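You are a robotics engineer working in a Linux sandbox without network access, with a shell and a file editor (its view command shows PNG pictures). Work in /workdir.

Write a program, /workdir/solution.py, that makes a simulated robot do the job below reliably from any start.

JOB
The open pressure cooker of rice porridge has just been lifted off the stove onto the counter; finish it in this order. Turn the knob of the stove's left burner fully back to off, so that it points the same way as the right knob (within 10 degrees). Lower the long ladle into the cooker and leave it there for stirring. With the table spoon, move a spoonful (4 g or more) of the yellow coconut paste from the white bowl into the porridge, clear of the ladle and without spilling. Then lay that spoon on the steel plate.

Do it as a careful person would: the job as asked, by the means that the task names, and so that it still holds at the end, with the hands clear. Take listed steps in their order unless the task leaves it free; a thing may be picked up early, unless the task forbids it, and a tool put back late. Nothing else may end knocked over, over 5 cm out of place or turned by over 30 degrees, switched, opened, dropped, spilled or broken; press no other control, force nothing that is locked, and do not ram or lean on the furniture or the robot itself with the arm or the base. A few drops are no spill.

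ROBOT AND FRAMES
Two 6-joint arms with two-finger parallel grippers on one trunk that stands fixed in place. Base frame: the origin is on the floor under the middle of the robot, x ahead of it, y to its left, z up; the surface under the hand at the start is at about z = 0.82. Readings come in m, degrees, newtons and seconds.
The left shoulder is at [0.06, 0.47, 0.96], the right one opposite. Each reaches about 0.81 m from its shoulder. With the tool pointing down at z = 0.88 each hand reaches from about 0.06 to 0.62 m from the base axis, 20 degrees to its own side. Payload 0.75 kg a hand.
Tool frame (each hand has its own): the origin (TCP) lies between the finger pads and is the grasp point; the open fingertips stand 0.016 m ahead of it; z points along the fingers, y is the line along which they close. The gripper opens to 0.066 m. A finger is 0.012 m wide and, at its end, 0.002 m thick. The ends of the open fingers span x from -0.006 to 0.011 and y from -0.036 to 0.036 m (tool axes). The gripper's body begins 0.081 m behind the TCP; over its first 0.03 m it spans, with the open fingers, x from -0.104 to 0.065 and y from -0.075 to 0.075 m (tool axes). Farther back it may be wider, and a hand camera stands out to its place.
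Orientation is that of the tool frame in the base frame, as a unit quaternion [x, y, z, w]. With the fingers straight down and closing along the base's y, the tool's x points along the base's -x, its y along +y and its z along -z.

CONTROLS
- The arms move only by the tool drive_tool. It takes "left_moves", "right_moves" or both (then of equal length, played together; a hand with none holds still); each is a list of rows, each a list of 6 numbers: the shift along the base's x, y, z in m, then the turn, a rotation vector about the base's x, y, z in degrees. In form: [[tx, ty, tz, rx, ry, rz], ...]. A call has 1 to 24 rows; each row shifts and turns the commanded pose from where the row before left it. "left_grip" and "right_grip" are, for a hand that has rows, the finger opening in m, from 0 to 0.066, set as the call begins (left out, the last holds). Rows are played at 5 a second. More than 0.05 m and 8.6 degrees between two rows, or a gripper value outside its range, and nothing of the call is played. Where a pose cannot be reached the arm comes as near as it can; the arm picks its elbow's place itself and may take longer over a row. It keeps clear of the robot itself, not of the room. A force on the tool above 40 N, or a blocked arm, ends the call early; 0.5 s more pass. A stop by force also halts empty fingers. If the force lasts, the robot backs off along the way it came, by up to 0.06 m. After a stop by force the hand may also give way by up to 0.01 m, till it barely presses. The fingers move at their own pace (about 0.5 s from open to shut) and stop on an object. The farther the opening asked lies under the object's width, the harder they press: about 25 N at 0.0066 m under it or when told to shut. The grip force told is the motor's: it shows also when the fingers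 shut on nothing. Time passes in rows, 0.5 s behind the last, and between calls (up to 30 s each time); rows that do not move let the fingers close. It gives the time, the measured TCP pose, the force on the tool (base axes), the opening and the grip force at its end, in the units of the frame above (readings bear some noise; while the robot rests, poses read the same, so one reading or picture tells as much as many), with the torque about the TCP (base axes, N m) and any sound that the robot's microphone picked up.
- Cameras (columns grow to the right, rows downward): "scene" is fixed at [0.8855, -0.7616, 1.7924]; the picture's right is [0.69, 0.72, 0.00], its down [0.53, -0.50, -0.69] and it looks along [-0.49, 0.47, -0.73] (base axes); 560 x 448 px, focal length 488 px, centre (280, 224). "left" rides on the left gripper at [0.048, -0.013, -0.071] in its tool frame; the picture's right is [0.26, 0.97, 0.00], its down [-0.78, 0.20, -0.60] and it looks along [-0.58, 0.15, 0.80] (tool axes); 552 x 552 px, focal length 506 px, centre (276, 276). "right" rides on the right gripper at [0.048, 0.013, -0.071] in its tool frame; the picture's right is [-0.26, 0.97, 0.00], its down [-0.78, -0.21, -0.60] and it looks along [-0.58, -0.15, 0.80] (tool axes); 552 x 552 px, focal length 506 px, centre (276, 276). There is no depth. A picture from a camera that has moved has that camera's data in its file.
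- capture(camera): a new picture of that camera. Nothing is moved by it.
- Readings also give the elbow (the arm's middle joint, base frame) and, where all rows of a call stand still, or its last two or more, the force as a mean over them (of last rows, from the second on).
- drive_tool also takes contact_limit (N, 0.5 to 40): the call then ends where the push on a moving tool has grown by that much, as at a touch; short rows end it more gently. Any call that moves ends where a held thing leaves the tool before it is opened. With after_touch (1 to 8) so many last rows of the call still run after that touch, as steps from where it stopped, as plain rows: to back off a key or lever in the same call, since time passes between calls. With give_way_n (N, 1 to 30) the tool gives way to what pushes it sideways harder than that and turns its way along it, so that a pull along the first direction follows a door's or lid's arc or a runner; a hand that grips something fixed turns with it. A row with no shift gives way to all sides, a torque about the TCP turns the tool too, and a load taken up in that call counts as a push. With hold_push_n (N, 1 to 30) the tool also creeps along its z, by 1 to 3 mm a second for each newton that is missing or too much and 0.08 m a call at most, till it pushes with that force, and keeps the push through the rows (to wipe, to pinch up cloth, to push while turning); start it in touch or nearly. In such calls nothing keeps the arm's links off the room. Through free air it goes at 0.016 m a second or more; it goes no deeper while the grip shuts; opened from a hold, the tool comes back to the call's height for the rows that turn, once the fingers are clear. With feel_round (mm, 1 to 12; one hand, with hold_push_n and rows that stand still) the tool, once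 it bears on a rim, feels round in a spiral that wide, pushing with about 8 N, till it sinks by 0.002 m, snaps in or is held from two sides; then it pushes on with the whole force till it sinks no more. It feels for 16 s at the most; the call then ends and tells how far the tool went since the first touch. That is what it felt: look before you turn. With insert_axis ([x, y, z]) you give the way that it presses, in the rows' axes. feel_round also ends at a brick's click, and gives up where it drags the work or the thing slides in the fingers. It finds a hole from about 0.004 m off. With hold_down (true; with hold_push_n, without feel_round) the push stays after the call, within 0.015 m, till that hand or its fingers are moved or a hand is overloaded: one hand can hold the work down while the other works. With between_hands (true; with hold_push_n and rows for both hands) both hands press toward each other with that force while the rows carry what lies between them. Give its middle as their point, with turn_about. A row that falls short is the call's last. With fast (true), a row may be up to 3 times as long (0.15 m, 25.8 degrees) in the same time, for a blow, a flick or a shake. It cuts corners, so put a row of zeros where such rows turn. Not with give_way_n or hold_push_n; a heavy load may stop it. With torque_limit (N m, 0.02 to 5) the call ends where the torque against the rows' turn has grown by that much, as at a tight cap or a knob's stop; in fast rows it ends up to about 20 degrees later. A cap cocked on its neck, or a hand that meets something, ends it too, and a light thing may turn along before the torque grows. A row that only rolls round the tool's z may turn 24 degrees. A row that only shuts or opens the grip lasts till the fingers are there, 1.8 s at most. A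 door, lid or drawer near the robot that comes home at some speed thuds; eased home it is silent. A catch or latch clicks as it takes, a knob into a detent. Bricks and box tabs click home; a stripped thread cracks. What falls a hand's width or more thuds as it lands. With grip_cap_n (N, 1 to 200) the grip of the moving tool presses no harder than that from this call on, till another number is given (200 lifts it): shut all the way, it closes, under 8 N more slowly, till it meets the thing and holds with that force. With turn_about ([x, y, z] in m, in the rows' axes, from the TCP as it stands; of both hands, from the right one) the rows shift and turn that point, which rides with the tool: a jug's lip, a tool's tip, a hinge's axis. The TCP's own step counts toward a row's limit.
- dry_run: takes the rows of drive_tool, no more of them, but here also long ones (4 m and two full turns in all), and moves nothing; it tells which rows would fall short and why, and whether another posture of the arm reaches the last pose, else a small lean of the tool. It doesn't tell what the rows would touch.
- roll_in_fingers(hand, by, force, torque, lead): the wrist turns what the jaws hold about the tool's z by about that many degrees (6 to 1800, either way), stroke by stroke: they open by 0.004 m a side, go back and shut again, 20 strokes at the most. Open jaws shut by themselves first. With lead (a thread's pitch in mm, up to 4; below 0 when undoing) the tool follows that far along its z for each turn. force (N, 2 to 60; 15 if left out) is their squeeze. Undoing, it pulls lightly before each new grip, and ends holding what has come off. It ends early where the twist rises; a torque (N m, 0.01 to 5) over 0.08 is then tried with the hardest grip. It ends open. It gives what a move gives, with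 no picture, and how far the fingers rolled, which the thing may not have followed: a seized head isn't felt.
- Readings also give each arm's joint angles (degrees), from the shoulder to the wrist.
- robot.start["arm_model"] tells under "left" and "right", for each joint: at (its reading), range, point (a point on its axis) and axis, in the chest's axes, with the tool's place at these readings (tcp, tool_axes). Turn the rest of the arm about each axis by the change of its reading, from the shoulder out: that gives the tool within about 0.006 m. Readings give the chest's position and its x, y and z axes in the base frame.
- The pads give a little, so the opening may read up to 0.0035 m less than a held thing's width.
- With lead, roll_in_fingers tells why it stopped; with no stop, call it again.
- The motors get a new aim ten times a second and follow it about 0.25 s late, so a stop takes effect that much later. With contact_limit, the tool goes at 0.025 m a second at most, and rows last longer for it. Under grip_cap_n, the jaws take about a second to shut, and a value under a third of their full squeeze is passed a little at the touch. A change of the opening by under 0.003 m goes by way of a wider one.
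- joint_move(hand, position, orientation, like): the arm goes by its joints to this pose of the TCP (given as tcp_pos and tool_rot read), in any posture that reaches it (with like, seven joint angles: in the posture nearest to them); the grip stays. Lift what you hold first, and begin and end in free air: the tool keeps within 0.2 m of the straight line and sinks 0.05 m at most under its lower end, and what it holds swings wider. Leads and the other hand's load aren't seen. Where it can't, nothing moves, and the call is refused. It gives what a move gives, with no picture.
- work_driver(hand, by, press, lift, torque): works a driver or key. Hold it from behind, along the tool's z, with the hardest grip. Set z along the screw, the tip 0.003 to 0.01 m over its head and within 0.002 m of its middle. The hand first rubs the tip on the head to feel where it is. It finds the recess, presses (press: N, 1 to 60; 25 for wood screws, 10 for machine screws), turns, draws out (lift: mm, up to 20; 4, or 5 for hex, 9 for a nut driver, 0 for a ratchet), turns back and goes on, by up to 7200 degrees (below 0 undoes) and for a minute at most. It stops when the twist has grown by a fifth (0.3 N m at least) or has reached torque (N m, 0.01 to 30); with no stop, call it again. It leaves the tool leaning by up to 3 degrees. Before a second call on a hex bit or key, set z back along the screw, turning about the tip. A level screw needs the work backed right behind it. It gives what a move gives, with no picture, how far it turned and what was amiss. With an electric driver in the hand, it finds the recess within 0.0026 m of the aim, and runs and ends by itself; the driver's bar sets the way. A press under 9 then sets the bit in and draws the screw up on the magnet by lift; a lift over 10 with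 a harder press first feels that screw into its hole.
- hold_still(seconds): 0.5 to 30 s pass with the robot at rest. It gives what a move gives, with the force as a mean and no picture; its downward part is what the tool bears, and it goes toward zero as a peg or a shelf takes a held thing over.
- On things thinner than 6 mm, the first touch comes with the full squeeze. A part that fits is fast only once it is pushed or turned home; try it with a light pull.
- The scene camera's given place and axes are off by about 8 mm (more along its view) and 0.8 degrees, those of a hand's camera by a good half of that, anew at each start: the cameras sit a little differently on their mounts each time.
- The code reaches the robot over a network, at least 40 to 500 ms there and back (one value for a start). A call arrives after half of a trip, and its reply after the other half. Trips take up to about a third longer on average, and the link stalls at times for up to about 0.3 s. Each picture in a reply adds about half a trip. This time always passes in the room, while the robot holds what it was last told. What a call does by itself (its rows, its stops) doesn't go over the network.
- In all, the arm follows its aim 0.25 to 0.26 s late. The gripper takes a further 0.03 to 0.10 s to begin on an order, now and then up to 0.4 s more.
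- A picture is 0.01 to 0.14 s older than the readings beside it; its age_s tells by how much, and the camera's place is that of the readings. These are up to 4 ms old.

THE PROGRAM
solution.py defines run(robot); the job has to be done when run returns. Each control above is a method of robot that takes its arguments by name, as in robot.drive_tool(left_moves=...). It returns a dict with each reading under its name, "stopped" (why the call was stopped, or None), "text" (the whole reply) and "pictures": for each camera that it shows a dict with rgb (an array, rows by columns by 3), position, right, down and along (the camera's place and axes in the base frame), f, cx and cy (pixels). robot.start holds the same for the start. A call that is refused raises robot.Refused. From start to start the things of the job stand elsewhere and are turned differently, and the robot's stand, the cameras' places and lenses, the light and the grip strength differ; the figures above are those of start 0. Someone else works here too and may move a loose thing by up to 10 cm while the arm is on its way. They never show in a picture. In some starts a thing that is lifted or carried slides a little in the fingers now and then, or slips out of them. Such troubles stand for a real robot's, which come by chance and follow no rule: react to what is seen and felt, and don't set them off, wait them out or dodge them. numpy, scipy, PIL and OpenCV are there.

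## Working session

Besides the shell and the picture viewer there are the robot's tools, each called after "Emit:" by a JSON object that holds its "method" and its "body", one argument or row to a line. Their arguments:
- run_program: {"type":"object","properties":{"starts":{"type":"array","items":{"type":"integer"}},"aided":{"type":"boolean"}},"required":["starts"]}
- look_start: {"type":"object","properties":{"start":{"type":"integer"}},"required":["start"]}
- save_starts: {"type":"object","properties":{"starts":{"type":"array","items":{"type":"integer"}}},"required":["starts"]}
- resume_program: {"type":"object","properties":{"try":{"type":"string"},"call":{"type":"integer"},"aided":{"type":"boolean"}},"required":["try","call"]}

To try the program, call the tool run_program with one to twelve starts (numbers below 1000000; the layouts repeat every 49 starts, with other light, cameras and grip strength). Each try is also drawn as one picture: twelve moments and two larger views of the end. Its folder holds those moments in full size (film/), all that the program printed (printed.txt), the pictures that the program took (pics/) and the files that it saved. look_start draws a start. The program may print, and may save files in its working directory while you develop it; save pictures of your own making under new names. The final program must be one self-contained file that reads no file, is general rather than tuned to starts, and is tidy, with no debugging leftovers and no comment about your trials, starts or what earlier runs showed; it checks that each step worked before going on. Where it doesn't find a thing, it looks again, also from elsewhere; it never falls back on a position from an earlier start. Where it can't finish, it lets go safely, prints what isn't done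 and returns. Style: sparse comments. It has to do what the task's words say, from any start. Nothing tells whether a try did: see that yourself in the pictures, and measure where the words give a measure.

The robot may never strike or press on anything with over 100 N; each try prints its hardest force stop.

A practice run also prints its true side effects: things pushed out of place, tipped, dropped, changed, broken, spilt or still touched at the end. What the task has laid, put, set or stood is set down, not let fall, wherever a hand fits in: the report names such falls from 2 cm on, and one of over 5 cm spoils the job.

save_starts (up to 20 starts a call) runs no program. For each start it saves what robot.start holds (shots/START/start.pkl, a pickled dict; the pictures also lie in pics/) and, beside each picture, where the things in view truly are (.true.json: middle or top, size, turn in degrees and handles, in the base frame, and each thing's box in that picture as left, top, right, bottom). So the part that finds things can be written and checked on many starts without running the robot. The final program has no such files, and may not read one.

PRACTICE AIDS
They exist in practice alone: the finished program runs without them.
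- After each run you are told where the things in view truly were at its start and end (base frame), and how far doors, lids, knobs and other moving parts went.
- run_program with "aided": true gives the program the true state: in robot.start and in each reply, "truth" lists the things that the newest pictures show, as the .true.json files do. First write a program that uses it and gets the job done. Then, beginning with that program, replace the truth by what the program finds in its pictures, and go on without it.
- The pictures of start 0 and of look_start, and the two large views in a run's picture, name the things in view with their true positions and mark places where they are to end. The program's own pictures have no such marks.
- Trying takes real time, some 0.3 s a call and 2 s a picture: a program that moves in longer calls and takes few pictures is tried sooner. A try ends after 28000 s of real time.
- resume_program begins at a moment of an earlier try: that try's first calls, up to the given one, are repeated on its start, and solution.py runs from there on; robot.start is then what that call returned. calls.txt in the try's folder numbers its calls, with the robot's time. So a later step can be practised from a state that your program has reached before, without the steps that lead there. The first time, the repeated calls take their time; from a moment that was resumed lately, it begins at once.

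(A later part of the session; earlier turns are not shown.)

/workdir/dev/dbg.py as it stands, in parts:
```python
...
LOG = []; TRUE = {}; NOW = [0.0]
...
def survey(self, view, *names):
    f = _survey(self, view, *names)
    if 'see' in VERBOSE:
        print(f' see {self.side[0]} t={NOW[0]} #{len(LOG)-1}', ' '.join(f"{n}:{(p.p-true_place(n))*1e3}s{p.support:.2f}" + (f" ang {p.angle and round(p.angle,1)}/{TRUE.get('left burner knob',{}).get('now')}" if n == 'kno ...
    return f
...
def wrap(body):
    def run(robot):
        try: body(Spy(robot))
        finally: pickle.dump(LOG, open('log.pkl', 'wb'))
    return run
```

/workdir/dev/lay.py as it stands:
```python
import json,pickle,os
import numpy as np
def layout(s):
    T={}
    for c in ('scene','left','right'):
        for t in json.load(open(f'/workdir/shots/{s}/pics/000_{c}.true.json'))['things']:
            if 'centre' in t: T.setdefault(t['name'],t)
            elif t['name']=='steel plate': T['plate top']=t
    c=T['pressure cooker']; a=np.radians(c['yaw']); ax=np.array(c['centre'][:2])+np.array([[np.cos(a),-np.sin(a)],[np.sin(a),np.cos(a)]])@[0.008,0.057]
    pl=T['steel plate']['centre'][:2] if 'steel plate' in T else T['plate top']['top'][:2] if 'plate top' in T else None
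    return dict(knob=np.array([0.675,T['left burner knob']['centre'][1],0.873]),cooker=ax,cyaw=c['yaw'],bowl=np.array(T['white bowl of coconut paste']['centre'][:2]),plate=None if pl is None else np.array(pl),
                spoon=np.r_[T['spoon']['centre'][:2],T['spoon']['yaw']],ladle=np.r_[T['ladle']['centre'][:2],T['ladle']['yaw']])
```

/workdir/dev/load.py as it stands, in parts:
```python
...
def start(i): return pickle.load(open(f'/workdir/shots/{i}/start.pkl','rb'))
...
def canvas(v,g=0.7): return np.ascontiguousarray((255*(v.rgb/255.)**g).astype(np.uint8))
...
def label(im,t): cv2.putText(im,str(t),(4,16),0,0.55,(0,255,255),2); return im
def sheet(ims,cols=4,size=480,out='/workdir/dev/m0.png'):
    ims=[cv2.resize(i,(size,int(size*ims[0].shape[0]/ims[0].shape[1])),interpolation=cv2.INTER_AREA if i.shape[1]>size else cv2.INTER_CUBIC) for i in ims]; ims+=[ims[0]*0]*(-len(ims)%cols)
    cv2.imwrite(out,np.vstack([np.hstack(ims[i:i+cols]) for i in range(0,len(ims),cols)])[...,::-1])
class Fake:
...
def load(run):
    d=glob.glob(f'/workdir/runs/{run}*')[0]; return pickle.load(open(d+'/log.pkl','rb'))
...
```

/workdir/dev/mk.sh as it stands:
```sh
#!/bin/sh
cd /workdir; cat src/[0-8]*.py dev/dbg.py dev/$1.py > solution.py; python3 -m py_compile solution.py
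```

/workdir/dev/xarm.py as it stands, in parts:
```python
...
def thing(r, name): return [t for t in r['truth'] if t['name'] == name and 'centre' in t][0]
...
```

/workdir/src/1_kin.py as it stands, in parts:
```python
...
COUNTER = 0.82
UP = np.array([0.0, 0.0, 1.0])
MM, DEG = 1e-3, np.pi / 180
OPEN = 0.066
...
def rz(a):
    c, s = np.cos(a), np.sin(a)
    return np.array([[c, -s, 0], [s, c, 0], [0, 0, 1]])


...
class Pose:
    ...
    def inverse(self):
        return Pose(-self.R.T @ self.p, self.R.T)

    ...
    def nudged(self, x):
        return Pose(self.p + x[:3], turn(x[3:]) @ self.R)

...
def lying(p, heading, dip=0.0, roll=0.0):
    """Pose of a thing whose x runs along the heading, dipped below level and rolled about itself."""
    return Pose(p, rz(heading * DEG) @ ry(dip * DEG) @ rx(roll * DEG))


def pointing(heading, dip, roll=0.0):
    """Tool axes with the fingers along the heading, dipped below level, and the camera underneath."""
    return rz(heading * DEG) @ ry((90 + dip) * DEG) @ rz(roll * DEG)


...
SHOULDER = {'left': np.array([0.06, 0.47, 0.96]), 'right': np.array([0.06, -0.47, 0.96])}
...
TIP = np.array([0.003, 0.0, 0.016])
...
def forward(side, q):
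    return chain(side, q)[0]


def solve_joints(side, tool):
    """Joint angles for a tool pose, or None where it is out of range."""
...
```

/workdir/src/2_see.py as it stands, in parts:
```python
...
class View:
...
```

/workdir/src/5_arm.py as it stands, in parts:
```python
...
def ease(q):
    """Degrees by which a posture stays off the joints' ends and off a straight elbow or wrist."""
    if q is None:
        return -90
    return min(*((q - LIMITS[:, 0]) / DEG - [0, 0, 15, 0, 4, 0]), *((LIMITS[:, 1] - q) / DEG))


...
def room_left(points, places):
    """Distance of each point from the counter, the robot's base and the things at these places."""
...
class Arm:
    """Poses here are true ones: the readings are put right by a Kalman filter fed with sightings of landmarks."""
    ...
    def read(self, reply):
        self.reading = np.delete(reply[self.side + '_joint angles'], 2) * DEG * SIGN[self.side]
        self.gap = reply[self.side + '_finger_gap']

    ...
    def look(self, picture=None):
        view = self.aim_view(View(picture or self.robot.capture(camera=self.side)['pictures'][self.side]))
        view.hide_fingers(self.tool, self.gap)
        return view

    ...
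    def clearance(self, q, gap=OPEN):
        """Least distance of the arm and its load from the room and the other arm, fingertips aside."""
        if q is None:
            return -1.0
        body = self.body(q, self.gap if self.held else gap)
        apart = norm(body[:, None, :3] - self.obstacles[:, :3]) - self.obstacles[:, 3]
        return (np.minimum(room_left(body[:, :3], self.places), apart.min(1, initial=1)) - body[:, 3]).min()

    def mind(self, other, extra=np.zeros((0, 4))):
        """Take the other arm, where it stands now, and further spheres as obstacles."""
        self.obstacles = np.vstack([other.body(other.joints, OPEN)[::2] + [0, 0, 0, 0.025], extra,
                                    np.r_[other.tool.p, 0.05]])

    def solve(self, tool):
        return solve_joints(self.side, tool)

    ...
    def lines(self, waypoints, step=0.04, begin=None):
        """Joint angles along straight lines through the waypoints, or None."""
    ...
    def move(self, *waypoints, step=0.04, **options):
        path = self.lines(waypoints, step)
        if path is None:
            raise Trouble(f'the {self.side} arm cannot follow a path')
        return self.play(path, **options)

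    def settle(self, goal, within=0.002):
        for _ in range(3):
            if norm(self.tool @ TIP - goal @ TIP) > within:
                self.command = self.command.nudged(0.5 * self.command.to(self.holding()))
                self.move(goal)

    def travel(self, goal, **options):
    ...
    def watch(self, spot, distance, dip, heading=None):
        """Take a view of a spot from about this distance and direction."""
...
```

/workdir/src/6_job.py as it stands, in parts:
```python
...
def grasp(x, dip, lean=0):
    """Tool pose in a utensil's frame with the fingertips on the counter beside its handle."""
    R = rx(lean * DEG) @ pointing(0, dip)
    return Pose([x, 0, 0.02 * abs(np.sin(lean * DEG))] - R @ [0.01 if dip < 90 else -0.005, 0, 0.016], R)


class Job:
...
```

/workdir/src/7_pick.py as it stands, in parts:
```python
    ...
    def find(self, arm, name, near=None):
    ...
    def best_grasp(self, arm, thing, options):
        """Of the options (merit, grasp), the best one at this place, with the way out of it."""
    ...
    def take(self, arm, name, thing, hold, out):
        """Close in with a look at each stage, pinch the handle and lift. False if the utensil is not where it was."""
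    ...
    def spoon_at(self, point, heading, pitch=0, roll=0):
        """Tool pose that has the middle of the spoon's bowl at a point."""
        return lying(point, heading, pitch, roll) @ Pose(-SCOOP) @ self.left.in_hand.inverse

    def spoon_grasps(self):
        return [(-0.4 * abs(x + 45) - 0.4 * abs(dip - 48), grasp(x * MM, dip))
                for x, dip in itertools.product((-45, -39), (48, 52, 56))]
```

Emit:
{"method": "run_program", "body": {
  "starts": [5],
  "aided": true
}}

```text
start 5: the program ran to its end; ended at 34 s after 30 calls; force stops 0; side effects: spilled 3 ml or g; paste spoon is still touched; the machine was left at fault (leak stove); something was spilt; picture: runs/026_start5/film.png
truly, at the start (base frame, m): left burner knob middle [0.666, 0.02, 0.873], turned to 90.0 degrees (shut 0.0, open 180.0); ladle middle [0.298, -0.397, 0.825], turned -89.0 degrees; pressure cooker middle [0.432, -0.177, 0.89], turned 0.0 degrees; spoon middle [0.269, 0.115, 0.829], turned -86.0 degrees; white bowl of coconut paste middle [0.47, 0.13, 0.85], turned -90.0 degrees; steel plate top [0.357, 0.365, 0.821], turned 96.0 degrees; steel plate middle [0.357, 0.365, 0.83], turned 96.0 degrees
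truly, at the end (base frame, m): left burner knob middle [0.666, 0.02, 0.873], turned to 90.0 degrees (shut 0.0, open 180.0); ladle middle [0.298, -0.397, 0.825], turned -89.0 degrees; pressure cooker middle [0.432, -0.177, 0.89], turned 0.0 degrees; spoon middle [0.424, 0.167, 0.909], turned -41.0 degrees; white bowl of coconut paste middle [0.47, 0.13, 0.85], turned -90.0 degrees; steel plate top [0.357, 0.365, 0.821], turned 96.0 degrees; steel plate middle [0.357, 0.365, 0.83], turned 96.0 degrees; pressure weight middle [0.735, 0.265, 0.837], turned -90.0 degrees; lighter button middle [0.716, -0.132, 0.916], slid to -0.0 (shut 0.0, open 0.014); steel bowl middle [0.585, 0.51, 0.845], turned -90.0 degrees; right burner knob middle [0.666, -0.291, 0.873], turned to 0.0 degrees (shut 0.0, open 180.0); gas lighter middle [0.805, -0.139, 0.915], turned -94.0 degrees
truly, parts that move: left burner knob turns from 0 (shut) to 180 (open) degrees: 90 at the start, 90 to 90 on the way, 90 at the end; lighter button slides from 0 (shut) to 14 (open) mm: -0 at the start, -0 to -0 on the way, -0 at the end; right burner knob turns from 0 (shut) to 180 (open) degrees: 0 at the start, 0 to 0 on the way, 0 at the end
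 see l t=0.0 #0 bowl:[-4.3 -7.8 -0.9]s0.86 plate:[ 3.8 -8.1  1. ]s1.00 knob:[ -8.2 -12.8  -0.7]s1.00 ang 88.3/90.0 missing [] [ 0.1  0.   0.  -0.1  0.3 -2.1  0. ]
 see r t=0.0 #0 cooker:[-5.2 -0.7 -0.4]s0.97 missing [] [-0.  -0.6 -0.3  2.   1.1  0.1 -0. ]
 see l t=2.8 #2 bowl:[-3.7 -0.  -0.4]s1.00 knob:[-2.6 -2.9 -2.7]s0.75 ang 88.2/90.0 missing [] [-0.  -0.   0.1 -0.   0.4 -3.2 -0. ]
 see l t=5.0 #4  missing ['cooker', 'bowl', 'plate'] [-0.  -0.   0.1 -0.   0.4 -3.2 -0. ]
 spoon t=5.0 #4 [-5.1  3.9  3.1] -0.0 s0.91/0.80 share 1.00 tilt [0.2 0.4]
 spoon t=7.6 #6 [-3.8  3.5  1.4] -0.2 s0.90/0.76 share 1.00 tilt [0.4 0.6]
 spoon t=12.0 #9 [-1.8  2.7 -1.4] -0.3 s0.73/0.65 share 0.78 tilt [-0.6  0.6]
   touch [ 1.  -0.6  0.5] stopped in row 6 (left hand): the force on the tool changed by as much as was asked; the commanded pose now lies on the row's line, as far along as the tool got
True 0.0099
lift 14 ([0.266, 0.119, 0.886], -86.0, 5) [265.1 120.1 883.7] -86 1 F [-0.8, 1.2, -10.3]
 see l t=20.0 #16  missing ['bowl'] [-0.  -0.   0.1 -0.   0.4 -3.2 -0. ]
far 16 ([0.351, 0.231, 0.992], -42.0, 7) [350.1 230.4 989.3] -43 5 F [0.4, -1.9, -10.9]
 see l t=21.3 #18 bowl:[-3.8  1.1 -1. ]s0.90 missing [] [-0.  -0.   0.   0.   0.5 -3.3  0. ]
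near 18 ([0.413, 0.178, 0.969], -41.0, 20) [411.4 179.8 967.9] -42 19 F [-9.2, 8.6, -6.0]
entry 25 ([0.417, 0.173, 0.916], -42.0, 40) [415.8 173.3 914.1] -42 40 F [10.5, -8.5, -2.0]
deep 27 ([0.432, 0.159, 0.877], -42.0, 29) [430.4 160.  875.4] -42 28 F [14.7, -12.6, -1.0]
out 30 ([0.424, 0.167, 0.909], -41.0, 5) [423.9 167.  906.5] -42 0 F [11.6, -10.3, -3.2]
```

```bash
cd /workdir/dev; cat > t8.py <<'E'
exec(open('/workdir/dev/load.py').read())
# usage: t8.py run [indices...]   all hand pictures, upright
L=load(sys.argv[1]); want=set(map(int,sys.argv[2:])); ims=[]
for i,(n,k,r) in enumerate(L):
    for side,pic in r.get('pictures',{}).items():
        if side!='scene' and (i in want or not want and i):
            ims.append(label(canvas(View(pic))[::-1,::-1].copy(),f"{sys.argv[1]} {i} {side[0]}"))
n=len(ims); sheet(ims[:24],min(n,4) if n<13 else 5 if n<21 else 6,400 if n<13 else 330)
E
python3 t8.py 026_start5 9 14 16 18 24 25 27 29 30
```

```text
(no output)
```

View /workdir/dev/m0.png

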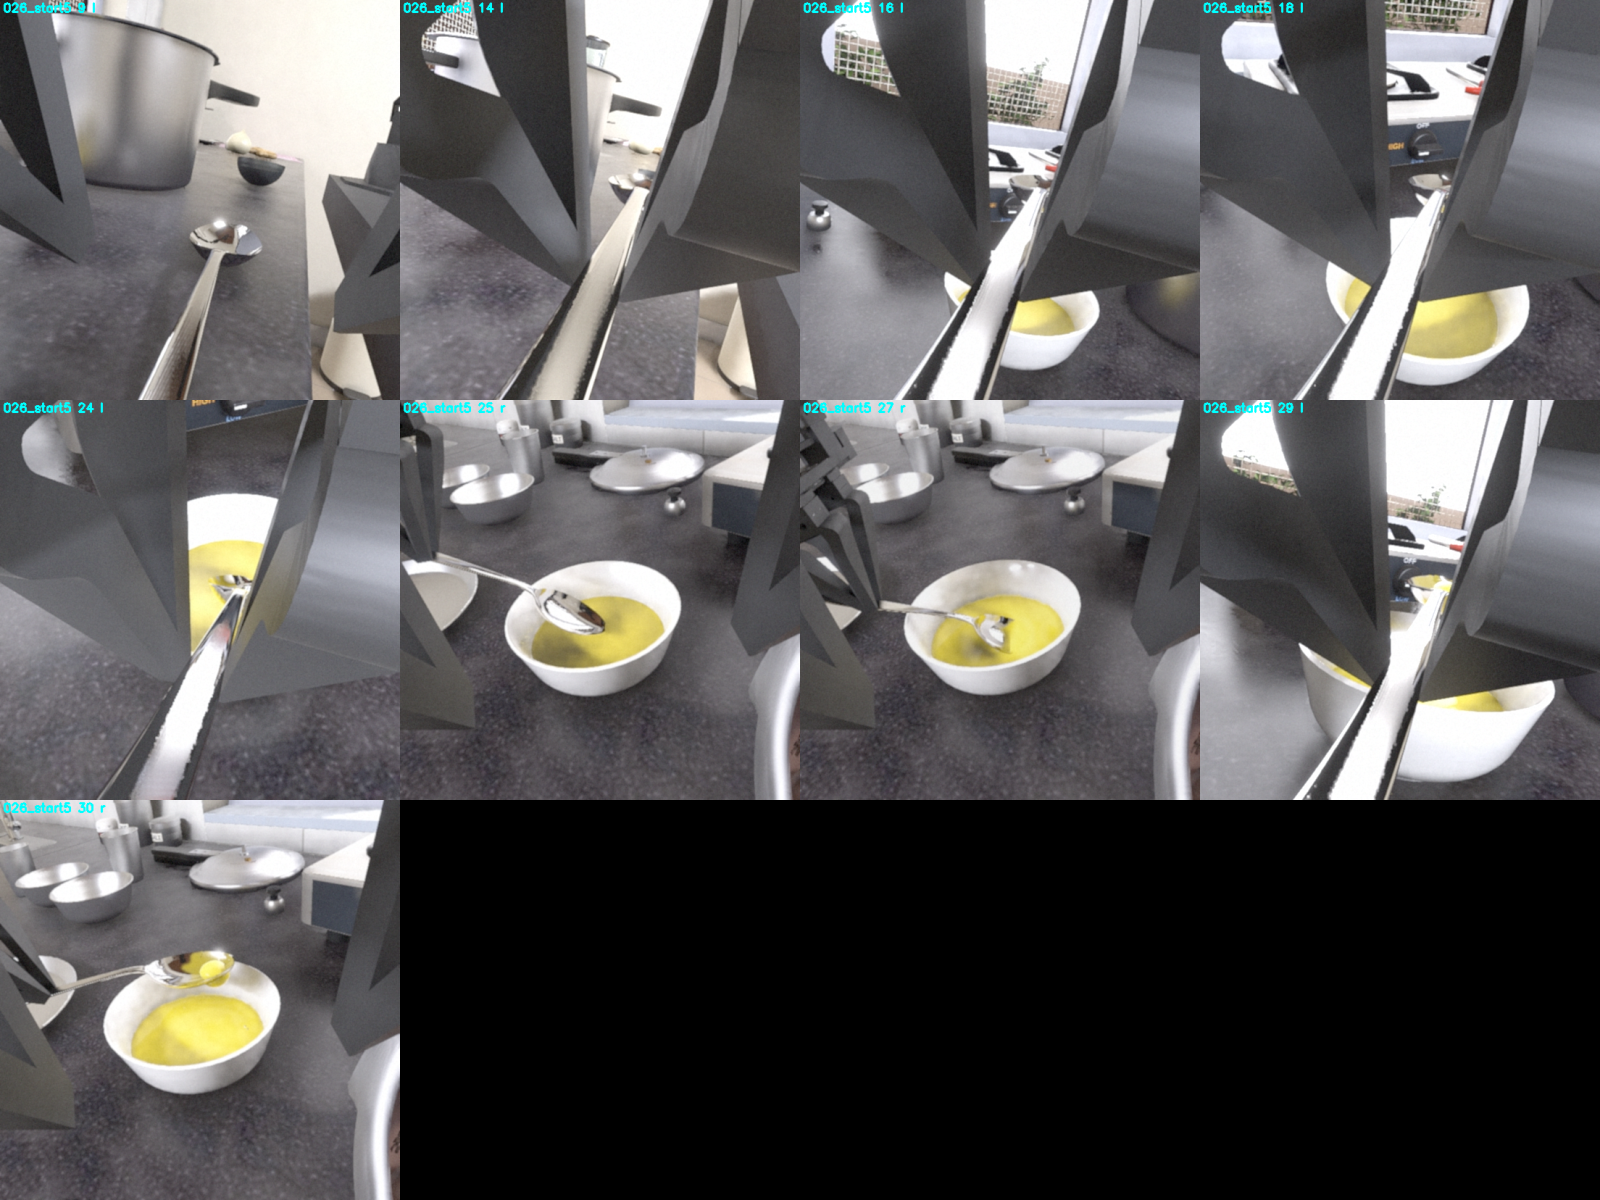

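```bash
cd /workdir/dev; python3 - <<'E'
exec(open('/workdir/dev/load.py').read())
L=load('026_start5'); ims=[]
for i,side,c in ((27,'right',(280,310)),(30,'right',(270,270)),(29,'left',(310,270))):
    im=canvas(View(L[i][2]['pictures'][side]),1)[::-1,::-1]; ims.append(im[c[1]-110:c[1]+110,c[0]-110:c[0]+110].copy())
sheet(ims,3,600)
E
```

```text
(no output)
```

View /workdir/dev/m0.png

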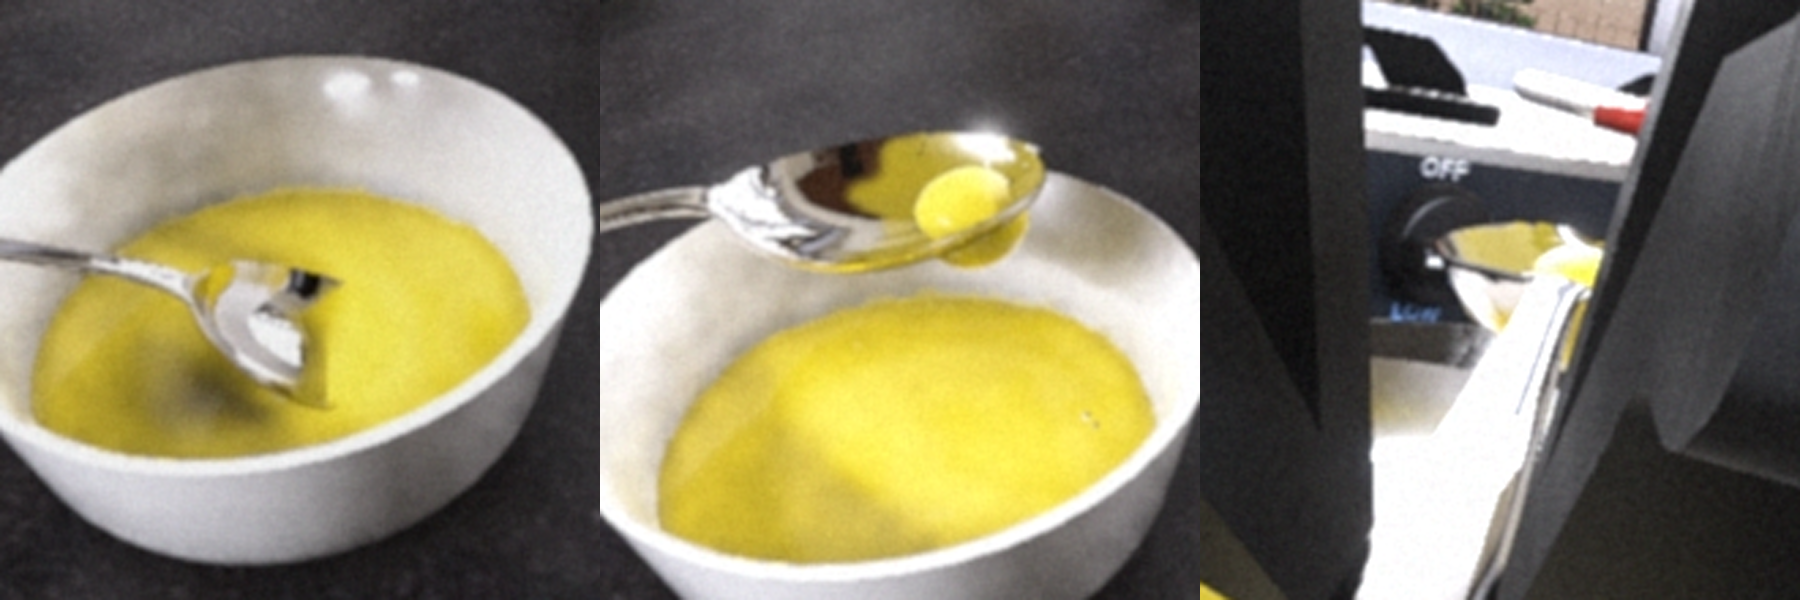

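```bash
cd /workdir; cat >> src/7_pick.py <<'E'

    def tipping_way(self, spot):
        """Tool poses that roll the spoon over with its load above a spot."""
        arm, best = self.left, (-np.inf, None)
        toward = spot - SHOULDER['left']
        for swing, pitch, side, short in itertools.product((0, -12, 12, -24), (10, 0, -10), (1, -1), (0, 0.02, 0.04)):
            heading = np.arctan2(toward[1], toward[0]) / DEG + swing
            way = [self.spoon_at(spot - rz(heading * DEG)[:, 0] * (0.015 + short * max(1 - roll / 50, 0)), heading,
                                 pitch, side * roll) for roll in (0, 25, 50, 80, 115)]
            path = [arm.solve(tool) for tool in way]
            clear, easy = min(map(arm.clearance, path)) / MM, min(map(ease, path))
            merit = min(clear - 14, 0) + min(easy - 8, 0) - 0.1 * abs(swing) - 0.15 * abs(pitch - 5) - 150 * short
            if clear > 5 and easy > 0 and merit > best[0] and arm.lines(way[1:], begin=way[0]):
                best = merit, way
        return best[1]
E
cat > dev/t17.py <<'E'
exec(open('/workdir/dev/load.py').read())
S=start(5)
class F: start=S
job=Job(F)
for i in map(int,sys.argv[1:]):
    l=layout(i); arm=job.left; arm.places={'cooker':np.r_[l['cooker'],.96],'bowl':np.r_[l['bowl'],.879],'knob':l['knob'],'plate':np.r_[l['plate'],.84]}
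    t0=time.time(); thing=lying(np.r_[l['spoon'][:2],COUNTER],l['spoon'][2]); arm.held=None
    hold,out=job.best_grasp(arm,thing,job.spoon_grasps())
    s=f"{i} yaw {l['spoon'][2]} "+('none' if hold is None else f"x {round((hold@TIP)[0]*1e3)} dip {round(np.degrees(np.arctan2(-hold.R[2,2],hold.R[0,2])))} clr {round(arm.clearance(arm.solve(thing@hold),.045)*1e3)} ease {ease(arm.solve(thing@hold)):.0f}")
    arm.held,arm.in_hand,arm.gap='spoon',(hold or grasp(-.045,48)).inverse,0.01
    way=job.tipping_way(np.r_[l['cooker']+0.052*rz(150*DEG)[:2,0],0.995])
    print(s,'|',way and [(arm.solve(w)/DEG).round() for w in way[::4]],way and round(min(arm.clearance(arm.solve(w)) for w in way)*1e3),round(time.time()-t0,1))
E
cd dev; python3 t17.py $(seq 0 39)
```

```text
0 yaw -72.0 x -33 dip 56 clr 41 ease 1 | [array([-53.,  38.,  58., -18.,  42.,  27.]), array([-70.,  62.,  60., 131.,  79., -39.])] 21 0.1
1 yaw 155.0 none | [array([-59.,  30.,  59.,   0.,  58.,  -0.]), array([-76.,  41.,  85., 117.,  73., -18.])] 24 0.1
2 yaw -168.0 none | [array([-59.,  14.,  85.,   0.,  49.,   0.]), array([-79.,  31., 105., 117.,  80., -26.])] 24 0.1
3 yaw 106.0 none | [array([-59.,  14.,  85.,   0.,  49.,   0.]), array([-79.,  31., 105., 117.,  80., -26.])] 24 0.1
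4 yaw -125.0 x -40 dip 48 clr 16 ease 41 | [array([-56.,  26.,  67.,   0.,  55.,  -0.]), array([-73.,  38.,  90., 118.,  75., -20.])] 24 0.1
5 yaw -86.0 x -40 dip 48 clr 27 ease 18 | [array([-59.,  14.,  85.,   0.,  49.,   0.]), array([-79.,  31., 105., 117.,  80., -26.])] 24 0.1
6 yaw -83.0 x -40 dip 48 clr 27 ease 13 | [array([-59.,  14.,  85.,   0.,  49.,   0.]), array([-79.,  31., 105., 117.,  80., -26.])] 24 0.1
7 yaw -138.0 x -39 dip 56 clr 8 ease 43 | [array([-57.,  11.,  87.,   0.,  58.,  -0.]), array([-80.,  31., 108., 112.,  90., -28.])] 24 0.1
8 yaw 87.0 none | [array([-59.,  14.,  85.,   0.,  49.,   0.]), array([-79.,  31., 105., 117.,  80., -26.])] 24 0.1
9 yaw -60.0 x -40 dip 48 clr 27 ease 8 | [array([-57.,   6.,  96.,  -0.,  46.,  -0.]), array([-79.,  26., 115., 116.,  84., -30.])] 24 0.1
10 yaw -92.0 x -40 dip 48 clr 27 ease 17 | [array([-59.,  14.,  85.,   0.,  49.,   0.]), array([-79.,  31., 105., 117.,  80., -26.])] 24 0.1
11 yaw -79.0 x -40 dip 48 clr 27 ease 18 | [array([-59.,  14.,  85.,   0.,  49.,   0.]), array([-79.,  31., 105., 117.,  80., -26.])] 24 0.1
12 yaw -97.0 x -40 dip 48 clr 27 ease 22 | [array([-59.,  14.,  85.,   0.,  49.,   0.]), array([-79.,  31., 105., 117.,  80., -26.])] 24 0.1
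13 yaw 92.0 none | [array([-54.,  18.,  79.,  -0.,  51.,  -0.]), array([-73.,  33., 100., 118.,  78., -24.])] 24 0.1
14 yaw 91.0 x -39 dip 52 clr 34 ease 11 | [array([-59.,  17.,  80.,   0.,  55.,  -0.]), array([-79.,  33., 102., 115.,  84., -25.])] 24 0.1
15 yaw -112.0 x -39 dip 52 clr 14 ease 40 | [array([-59.,  17.,  80.,   0.,  55.,  -0.]), array([-79.,  33., 102., 115.,  84., -25.])] 24 0.1
16 yaw 33.0 x -39 dip 52 clr 19 ease 39 | [array([-57.,   8.,  92.,   0.,  52.,  -0.]), array([-79.,  28., 112., 114.,  87., -29.])] 24 0.1
17 yaw 22.0 x -40 dip 48 clr 15 ease 30 | [array([-61.,  23.,  72.,   0.,  53.,  -0.]), array([-79.,  36.,  94., 118.,  76., -22.])] 24 0.1
18 yaw -89.0 x -40 dip 48 clr 27 ease 18 | [array([-59.,  14.,  85.,   0.,  49.,   0.]), array([-79.,  31., 105., 117.,  80., -26.])] 24 0.1
19 yaw -67.0 x -40 dip 48 clr 27 ease 10 | [array([-59.,  14.,  85.,   0.,  49.,   0.]), array([-79.,  31., 105., 117.,  80., -26.])] 24 0.1
20 yaw -101.0 x -40 dip 48 clr 27 ease 27 | [array([-57.,  28.,  64.,   0.,  56.,  -0.]), array([-74.,  39.,  88., 118.,  74., -19.])] 24 0.1
21 yaw -180.0 x -33 dip 56 clr 10 ease 24 | [array([-59.,  21.,  73.,  -0.,  62.,   0.]), array([-80.,  37.,  96., 113.,  87., -23.])] 24 0.1
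22 yaw -118.0 x -39 dip 52 clr 14 ease 40 | [array([-57.,   8.,  92.,   0.,  52.,  -0.]), array([-79.,  28., 112., 114.,  87., -29.])] 24 0.1
23 yaw 179.0 none | [array([-57.,   6.,  96.,  -0.,  46.,  -0.]), array([-79.,  26., 115., 116.,  84., -30.])] 24 0.1
24 yaw -91.0 x -40 dip 48 clr 20 ease 17 | [array([-56.,  16.,  83.,   0.,  49.,   0.]), array([-75.,  31., 103., 118.,  79., -26.])] 24 0.1
25 yaw -89.0 x -40 dip 48 clr 27 ease 22 | [array([-59.,  14.,  85.,   0.,  49.,   0.]), array([-79.,  31., 105., 117.,  80., -26.])] 24 0.1
26 yaw -94.0 x -40 dip 48 clr 27 ease 20 | [array([-59.,  14.,  85.,   0.,  49.,   0.]), array([-79.,  31., 105., 117.,  80., -26.])] 24 0.1
27 yaw -137.0 x -33 dip 56 clr 13 ease 44 | [array([-59.,  21.,  73.,  -0.,  62.,   0.]), array([-80.,  37.,  96., 113.,  87., -23.])] 24 0.1
28 yaw -74.0 x -40 dip 48 clr 27 ease 6 | [array([-59.,  14.,  85.,   0.,  49.,   0.]), array([-79.,  31., 105., 117.,  80., -26.])] 24 0.1
29 yaw -60.0 none | [array([-59.,  14.,  85.,   0.,  49.,   0.]), array([-79.,  31., 105., 117.,  80., -26.])] 24 0.1
30 yaw -60.0 none | [array([-59.,  14.,  85.,   0.,  49.,   0.]), array([-79.,  31., 105., 117.,  80., -26.])] 24 0.1
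31 yaw -60.0 none | [array([-60.,  38.,  54.,   0.,  46.,   0.]), array([-75.,  58.,  60., 121.,  74., -20.])] 29 0.1
32 yaw -141.0 x -39 dip 56 clr 8 ease 39 | [array([-59.,  19.,  75.,  -0.,  62.,  -0.]), array([-80.,  36.,  98., 113.,  87., -24.])] 24 0.1
33 yaw -43.0 x -40 dip 48 clr 12 ease 8 | [array([-59.,  14.,  85.,   0.,  49.,   0.]), array([-79.,  31., 105., 117.,  80., -26.])] 24 0.1
34 yaw -91.0 x -40 dip 48 clr 27 ease 18 | [array([-59.,  14.,  85.,   0.,  49.,   0.]), array([-79.,  31., 105., 117.,  80., -26.])] 24 0.1
35 yaw -20.0 x -39 dip 52 clr 19 ease 24 | [array([-59.,  17.,  80.,   0.,  55.,  -0.]), array([-79.,  33., 102., 115.,  84., -25.])] 24 0.1
36 yaw -165.0 x -39 dip 56 clr 8 ease 33 | [array([-59.,  19.,  75.,  -0.,  62.,  -0.]), array([-80.,  36.,  98., 113.,  87., -24.])] 24 0.1
37 yaw -60.0 none | [array([-59.,  14.,  85.,   0.,  49.,   0.]), array([-79.,  31., 105., 117.,  80., -26.])] 24 0.1
38 yaw 83.0 none | [array([-59.,  14.,  85.,   0.,  49.,   0.]), array([-79.,  31., 105., 117.,  80., -26.])] 24 0.1
39 yaw 112.0 none | [array([-59.,  37.,  56.,   0.,  45.,  -0.]), array([-74.,  57.,  63., 122.,  75., -21.])] 29 0.1
```

```bash
cd /workdir; cat > dev/x5.py <<'E'
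def body(robot):
    job = Job(robot); L, R = job.left, job.right
    L.mind(R)
    L.survey(L.watch(L.places['bowl'], 0.25, 55), 'bowl', 'knob')
    L.survey(L.watch(L.places['cooker'], 0.33, 45), 'cooker')
    thing = job.find(L, 'spoon')
    hold, out = job.best_grasp(L, thing, job.spoon_grasps())
    print(job.take(L, 'spoon', thing, hold, out), L.gap)
    def rep(s):
        e = L.tool @ L.in_hand; t = TRUE['spoon']; print(s, len(LOG) - 1, np.array(t['centre']) * 1e3 - e @ [0, 0, 0.009] * 1e3, t['yaw'] - round(e.heading), t['tilt'], round(-np.degrees(np.arcsin(e.R[2, 0]))), (np.array(TRUE['white bowl of coconut paste']['centre']) * 1e3))
        LOG[-1][2]['in_hand'] = (L.in_hand.p, L.in_hand.R); LOG[-1][2]['state'] = L.state.copy(); LOG[-1][2]['tag'] = s
    h = -42; u = rz(h * DEG)[:, 0]
    def at(s, z, p, y=0): return job.spoon_at(np.r_[(L.places['bowl'] + rz(h * DEG) @ [s, y, 0] * MM)[:2], z * MM + 0.8], h, p)
    long = [(-24, 80, 45), (-24, 55, 45), (-14, 52, 40), (0, 50, 33), (16, 49, 26)]
    up = [(17, 57, 21), (16, 69, 14), (12, 87, 5), (5, 110, 0)]
    variants = [long + up, long + [(12, 75, 25), (-20, 80, 40)] + long + up, [(-24, 80, 45), (-24, 52, 45), (-14, 48, 40), (0, 46, 32), (18, 46, 25)] + up,
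                [(-8, 80, 40), (-8, 52, 38), (0, 49, 33), (16, 49, 26), (16, 49, 26), (16, 49, 26)] + up]
    for k, v in enumerate(variants):
        L.travel(at(-10, 150, 20)); L.survey(L.look(), 'bowl')
        if not k: R.mind(L); R.watch(L.places['bowl'] + UP * 0.03, 0.22, 30, 55); L.mind(R)
        L.move(at(-20, 105, 40), at(*v[0]), step=0.015); L.settle(at(*v[0]))
        L.move(*[at(*w) for w in v[1:]], step=0.007); L.look(); R.look(); rep(f'out {k}')
        if k == 3: break
        if not k: park = R.tool
        R.mind(L); R.travel(Pose([0.25, -0.2, 1.1], pointing(30, 70))); L.mind(R)
        way = job.tipping_way(np.r_[L.places['cooker'][:2] + 0.052 * rz(150 * DEG)[:2, 0], 0.995])
        L.move(at(0, 205, 0), way[0] + UP * 0.01, step=0.025); L.move(*way, rest=3); R.look(); rep('tipped'); L.move(*way[::-1]); L.look()
        L.travel(at(-10, 150, 20)); R.mind(L); R.travel(park)
run = wrap(body)
E
dev/mk.sh x5
```

```text
(no output)
```

Emit:
{"method": "run_program", "body": {
  "starts": [5],
  "aided": true
}}

```text
start 5: the program ran to its end; ended at 127 s after 71 calls; force stops 0; side effects: spilled 7 ml or g; paste spoon is still touched; the machine was left at fault (leak stove); something was spilt; picture: runs/027_start5/film.png
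truly, at the start (base frame, m): left burner knob middle [0.666, 0.02, 0.873], turned to 90.0 degrees (shut 0.0, open 180.0); ladle middle [0.298, -0.397, 0.825], turned -89.0 degrees; pressure cooker middle [0.432, -0.177, 0.89], turned 0.0 degrees; spoon middle [0.269, 0.115, 0.829], turned -86.0 degrees; white bowl of coconut paste middle [0.47, 0.13, 0.85], turned -90.0 degrees; steel plate top [0.357, 0.365, 0.821], turned 96.0 degrees; steel plate middle [0.357, 0.365, 0.83], turned 96.0 degrees
truly, at the end (base frame, m): left burner knob middle [0.666, 0.02, 0.873], turned to 90.0 degrees (shut 0.0, open 180.0); ladle middle [0.298, -0.397, 0.825], turned -89.0 degrees; pressure cooker middle [0.425, -0.176, 0.89], turned 17.0 degrees; spoon middle [0.423, 0.165, 0.901], turned -41.0 degrees; white bowl of coconut paste middle [0.474, 0.126, 0.85], turned -89.0 degrees; steel plate top [0.357, 0.365, 0.821], turned 96.0 degrees; steel plate middle [0.357, 0.365, 0.83], turned 96.0 degrees; lighter button middle [0.716, -0.132, 0.916], slid to -0.0 (shut 0.0, open 0.014); pressure weight middle [0.735, 0.265, 0.837], turned -90.0 degrees; gas lighter middle [0.805, -0.139, 0.915], turned -94.0 degrees; steel bowl middle [0.585, 0.51, 0.845], turned -90.0 degrees; right burner knob middle [0.666, -0.291, 0.873], turned to 0.0 degrees (shut 0.0, open 180.0); left burner head middle [0.844, 0.05, 0.914], turned -90.0 degrees; left pan support middle [0.844, 0.05, 0.919], turned -90.0 degrees; gas stove middle [0.824, -0.147, 0.867], turned -90.0 degrees
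truly, parts that move: left burner knob turns from 0 (shut) to 180 (open) degrees: 90 at the start, 90 to 90 on the way, 90 at the end; lighter button slides from 0 (shut) to 14 (open) mm: -0 at the start, -0 to -0 on the way, -0 at the end; right burner knob turns from 0 (shut) to 180 (open) degrees: 0 at the start, 0 to 0 on the way, 0 at the end
 spoon t=6.2 #6 [-5.7  0.5  4.5] -0.3 s0.90/0.77 share 1.00 tilt [0.1 0.3]
 spoon t=8.7 #8 [-3.3  1.2  2.9] -0.2 s0.87/0.68 share 1.00 tilt [0.1 0.5]
 spoon t=13.0 #11 [-0.5 -0.2 -2. ] 0.3 s0.71/0.57 share 0.77 tilt [-0.2  0. ]
   touch [-1.6 -0.3  0.9] stopped in row 5 (left hand): the force on the tool changed by as much as was asked; the commanded pose now lies on the row's line, as far along as the tool got
True 0.0099
out 0 24 [0.1 0.6 0.5] 1.0 1 1 [471. 129. 850.]
tipped 28 [-2.  -0.8  4. ] 0.0 114 11 [471. 129. 850.]
out 1 40 [ 0.2  0.3 -0.2] 1.0 2 0 [474. 126. 850.]
tipped 44 [-0.4  0.   3.5] 1.0 114 10 [474. 126. 850.]
out 2 55 [-0.6 -0.1  0.4] 1.0 0 1 [474. 126. 850.]
tipped 59 [-2.3 -0.3  3.1] -1.0 114 11 [474. 126. 850.]
out 3 71 [-0.7  0.4 -1.7] 1.0 1 1 [474. 126. 850.]
```

```bash
cd /workdir/dev; python3 - <<'E'
exec(open('/workdir/dev/load.py').read())
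L=load('027_start5'); ims=[]; last=None
for i,(n,k,r) in enumerate(L):
    c=[t['centre']+[t['yaw']] for t in r.get('truth',[]) if t['name']=='pressure cooker']
    if c and c!=last: print(i,n,[x for x in k if 'moves' in x],r.get('t'),c); last=c
for i in (24,40,55,71):
    im=canvas(View(L[i][2]['pictures']['right']),1)[::-1,::-1]; ims.append(label(im[80:380,130:430].copy(),i))
for i in (23,39,54,70):
    im=canvas(View(L[i][2]['pictures']['left']),1)[::-1,::-1]; ims.append(label(im[180:340,220:380].copy(),i))
for i in (28,44,59):
    im=canvas(View(L[i][2]['pictures']['right']),1)[::-1,::-1]; ims.append(label(im.copy(),i))
sheet(ims,4,450)
E
```

```text
0 start [] 0.0 [[0.432, -0.177, 0.89, 0.0]]
25 drive_tool ['right_moves'] 34.7 [[0.427, -0.174, 0.89, 14.0]]
41 drive_tool ['right_moves'] 69.5 [[0.427, -0.175, 0.89, 14.0]]
56 drive_tool ['right_moves'] 99.1 [[0.425, -0.176, 0.89, 17.0]]
```

View /workdir/dev/m0.png

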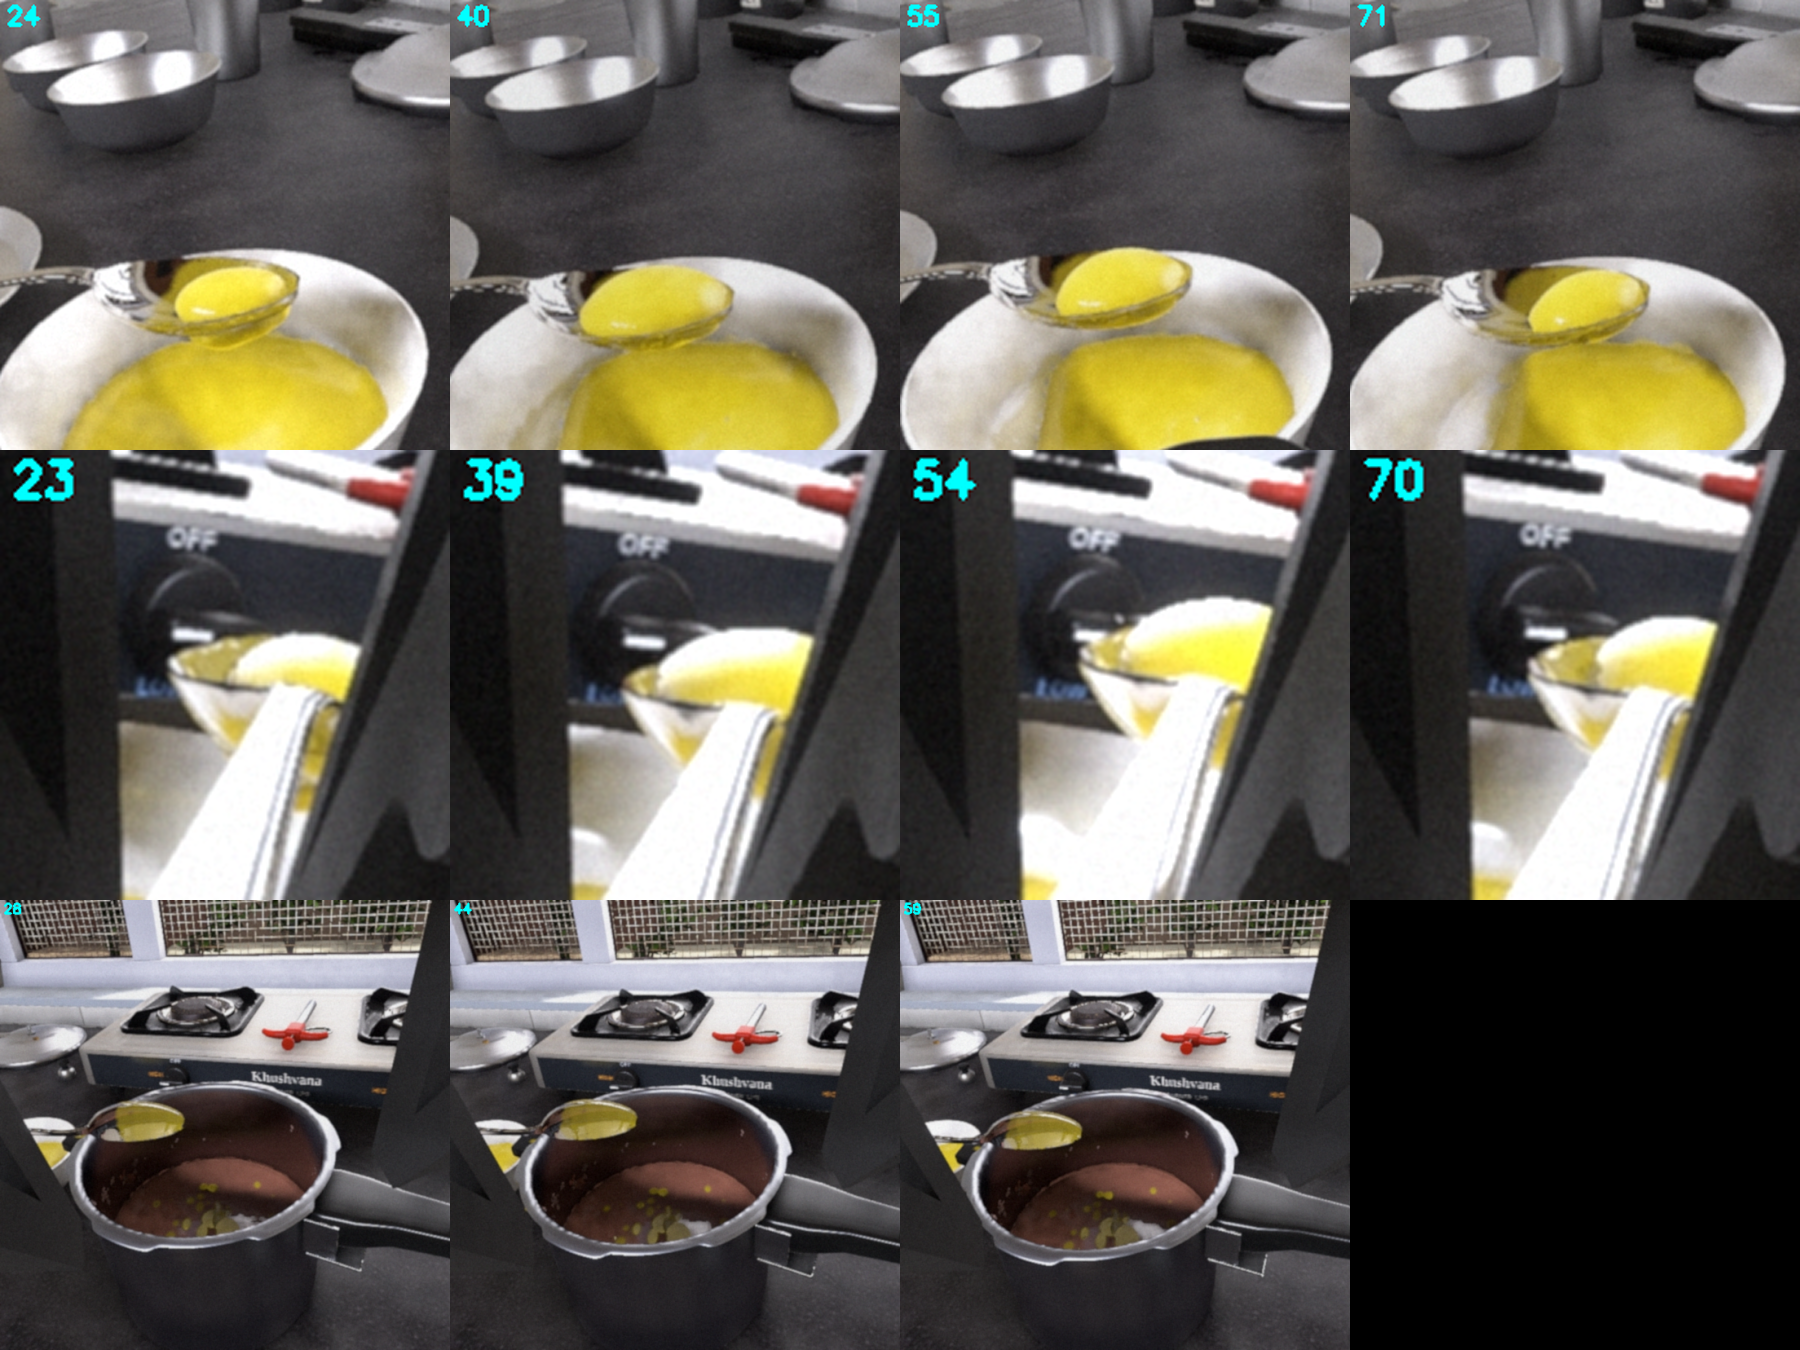

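```bash
cd /workdir/dev; python3 - <<'E'
exec(open('/workdir/dev/load.py').read())
L=load('027_start5'); ims=[]
for i in (28,44,59):
    im=canvas(View(L[i][2]['pictures']['right']),0.6)[::-1,::-1]; ims.append(label(im[220:440,130:350].copy(),i))
sheet(ims,3,600)
arm=Arm(Fake(L),'right'); arm.places={'cooker':np.array([.44,-.12,.96])}
for i in range(18,26):
    n,k,r=L[i]
    if 'right_moves' in k:
        arm.read(prev); P=forward('right',arm.reading); print(i,'from',P.p,arm.reading/DEG,r['stopped'])
        for row in k['right_moves']:
            P=P.nudged(np.array(row)*[1,1,1,DEG,DEG,DEG]); q=solve_joints('right',P)
            if q is None: print('  none'); continue
            b=arm.body(q,OPEN); d=room_left(b[:,:3],arm.places)-b[:,3]; j=d.argmin(); print('  ',P.p*1e3,round(d[j]*1e3),(P.inverse@b[j,:3])*1e3,b[j,:3]*1e3)
    if 'right_finger_gap' in r: prev=r
E
```

```text
Traceback (most recent call last):
  File "<stdin>", line 10, in <module>
NameError: name 'prev' is not defined
```

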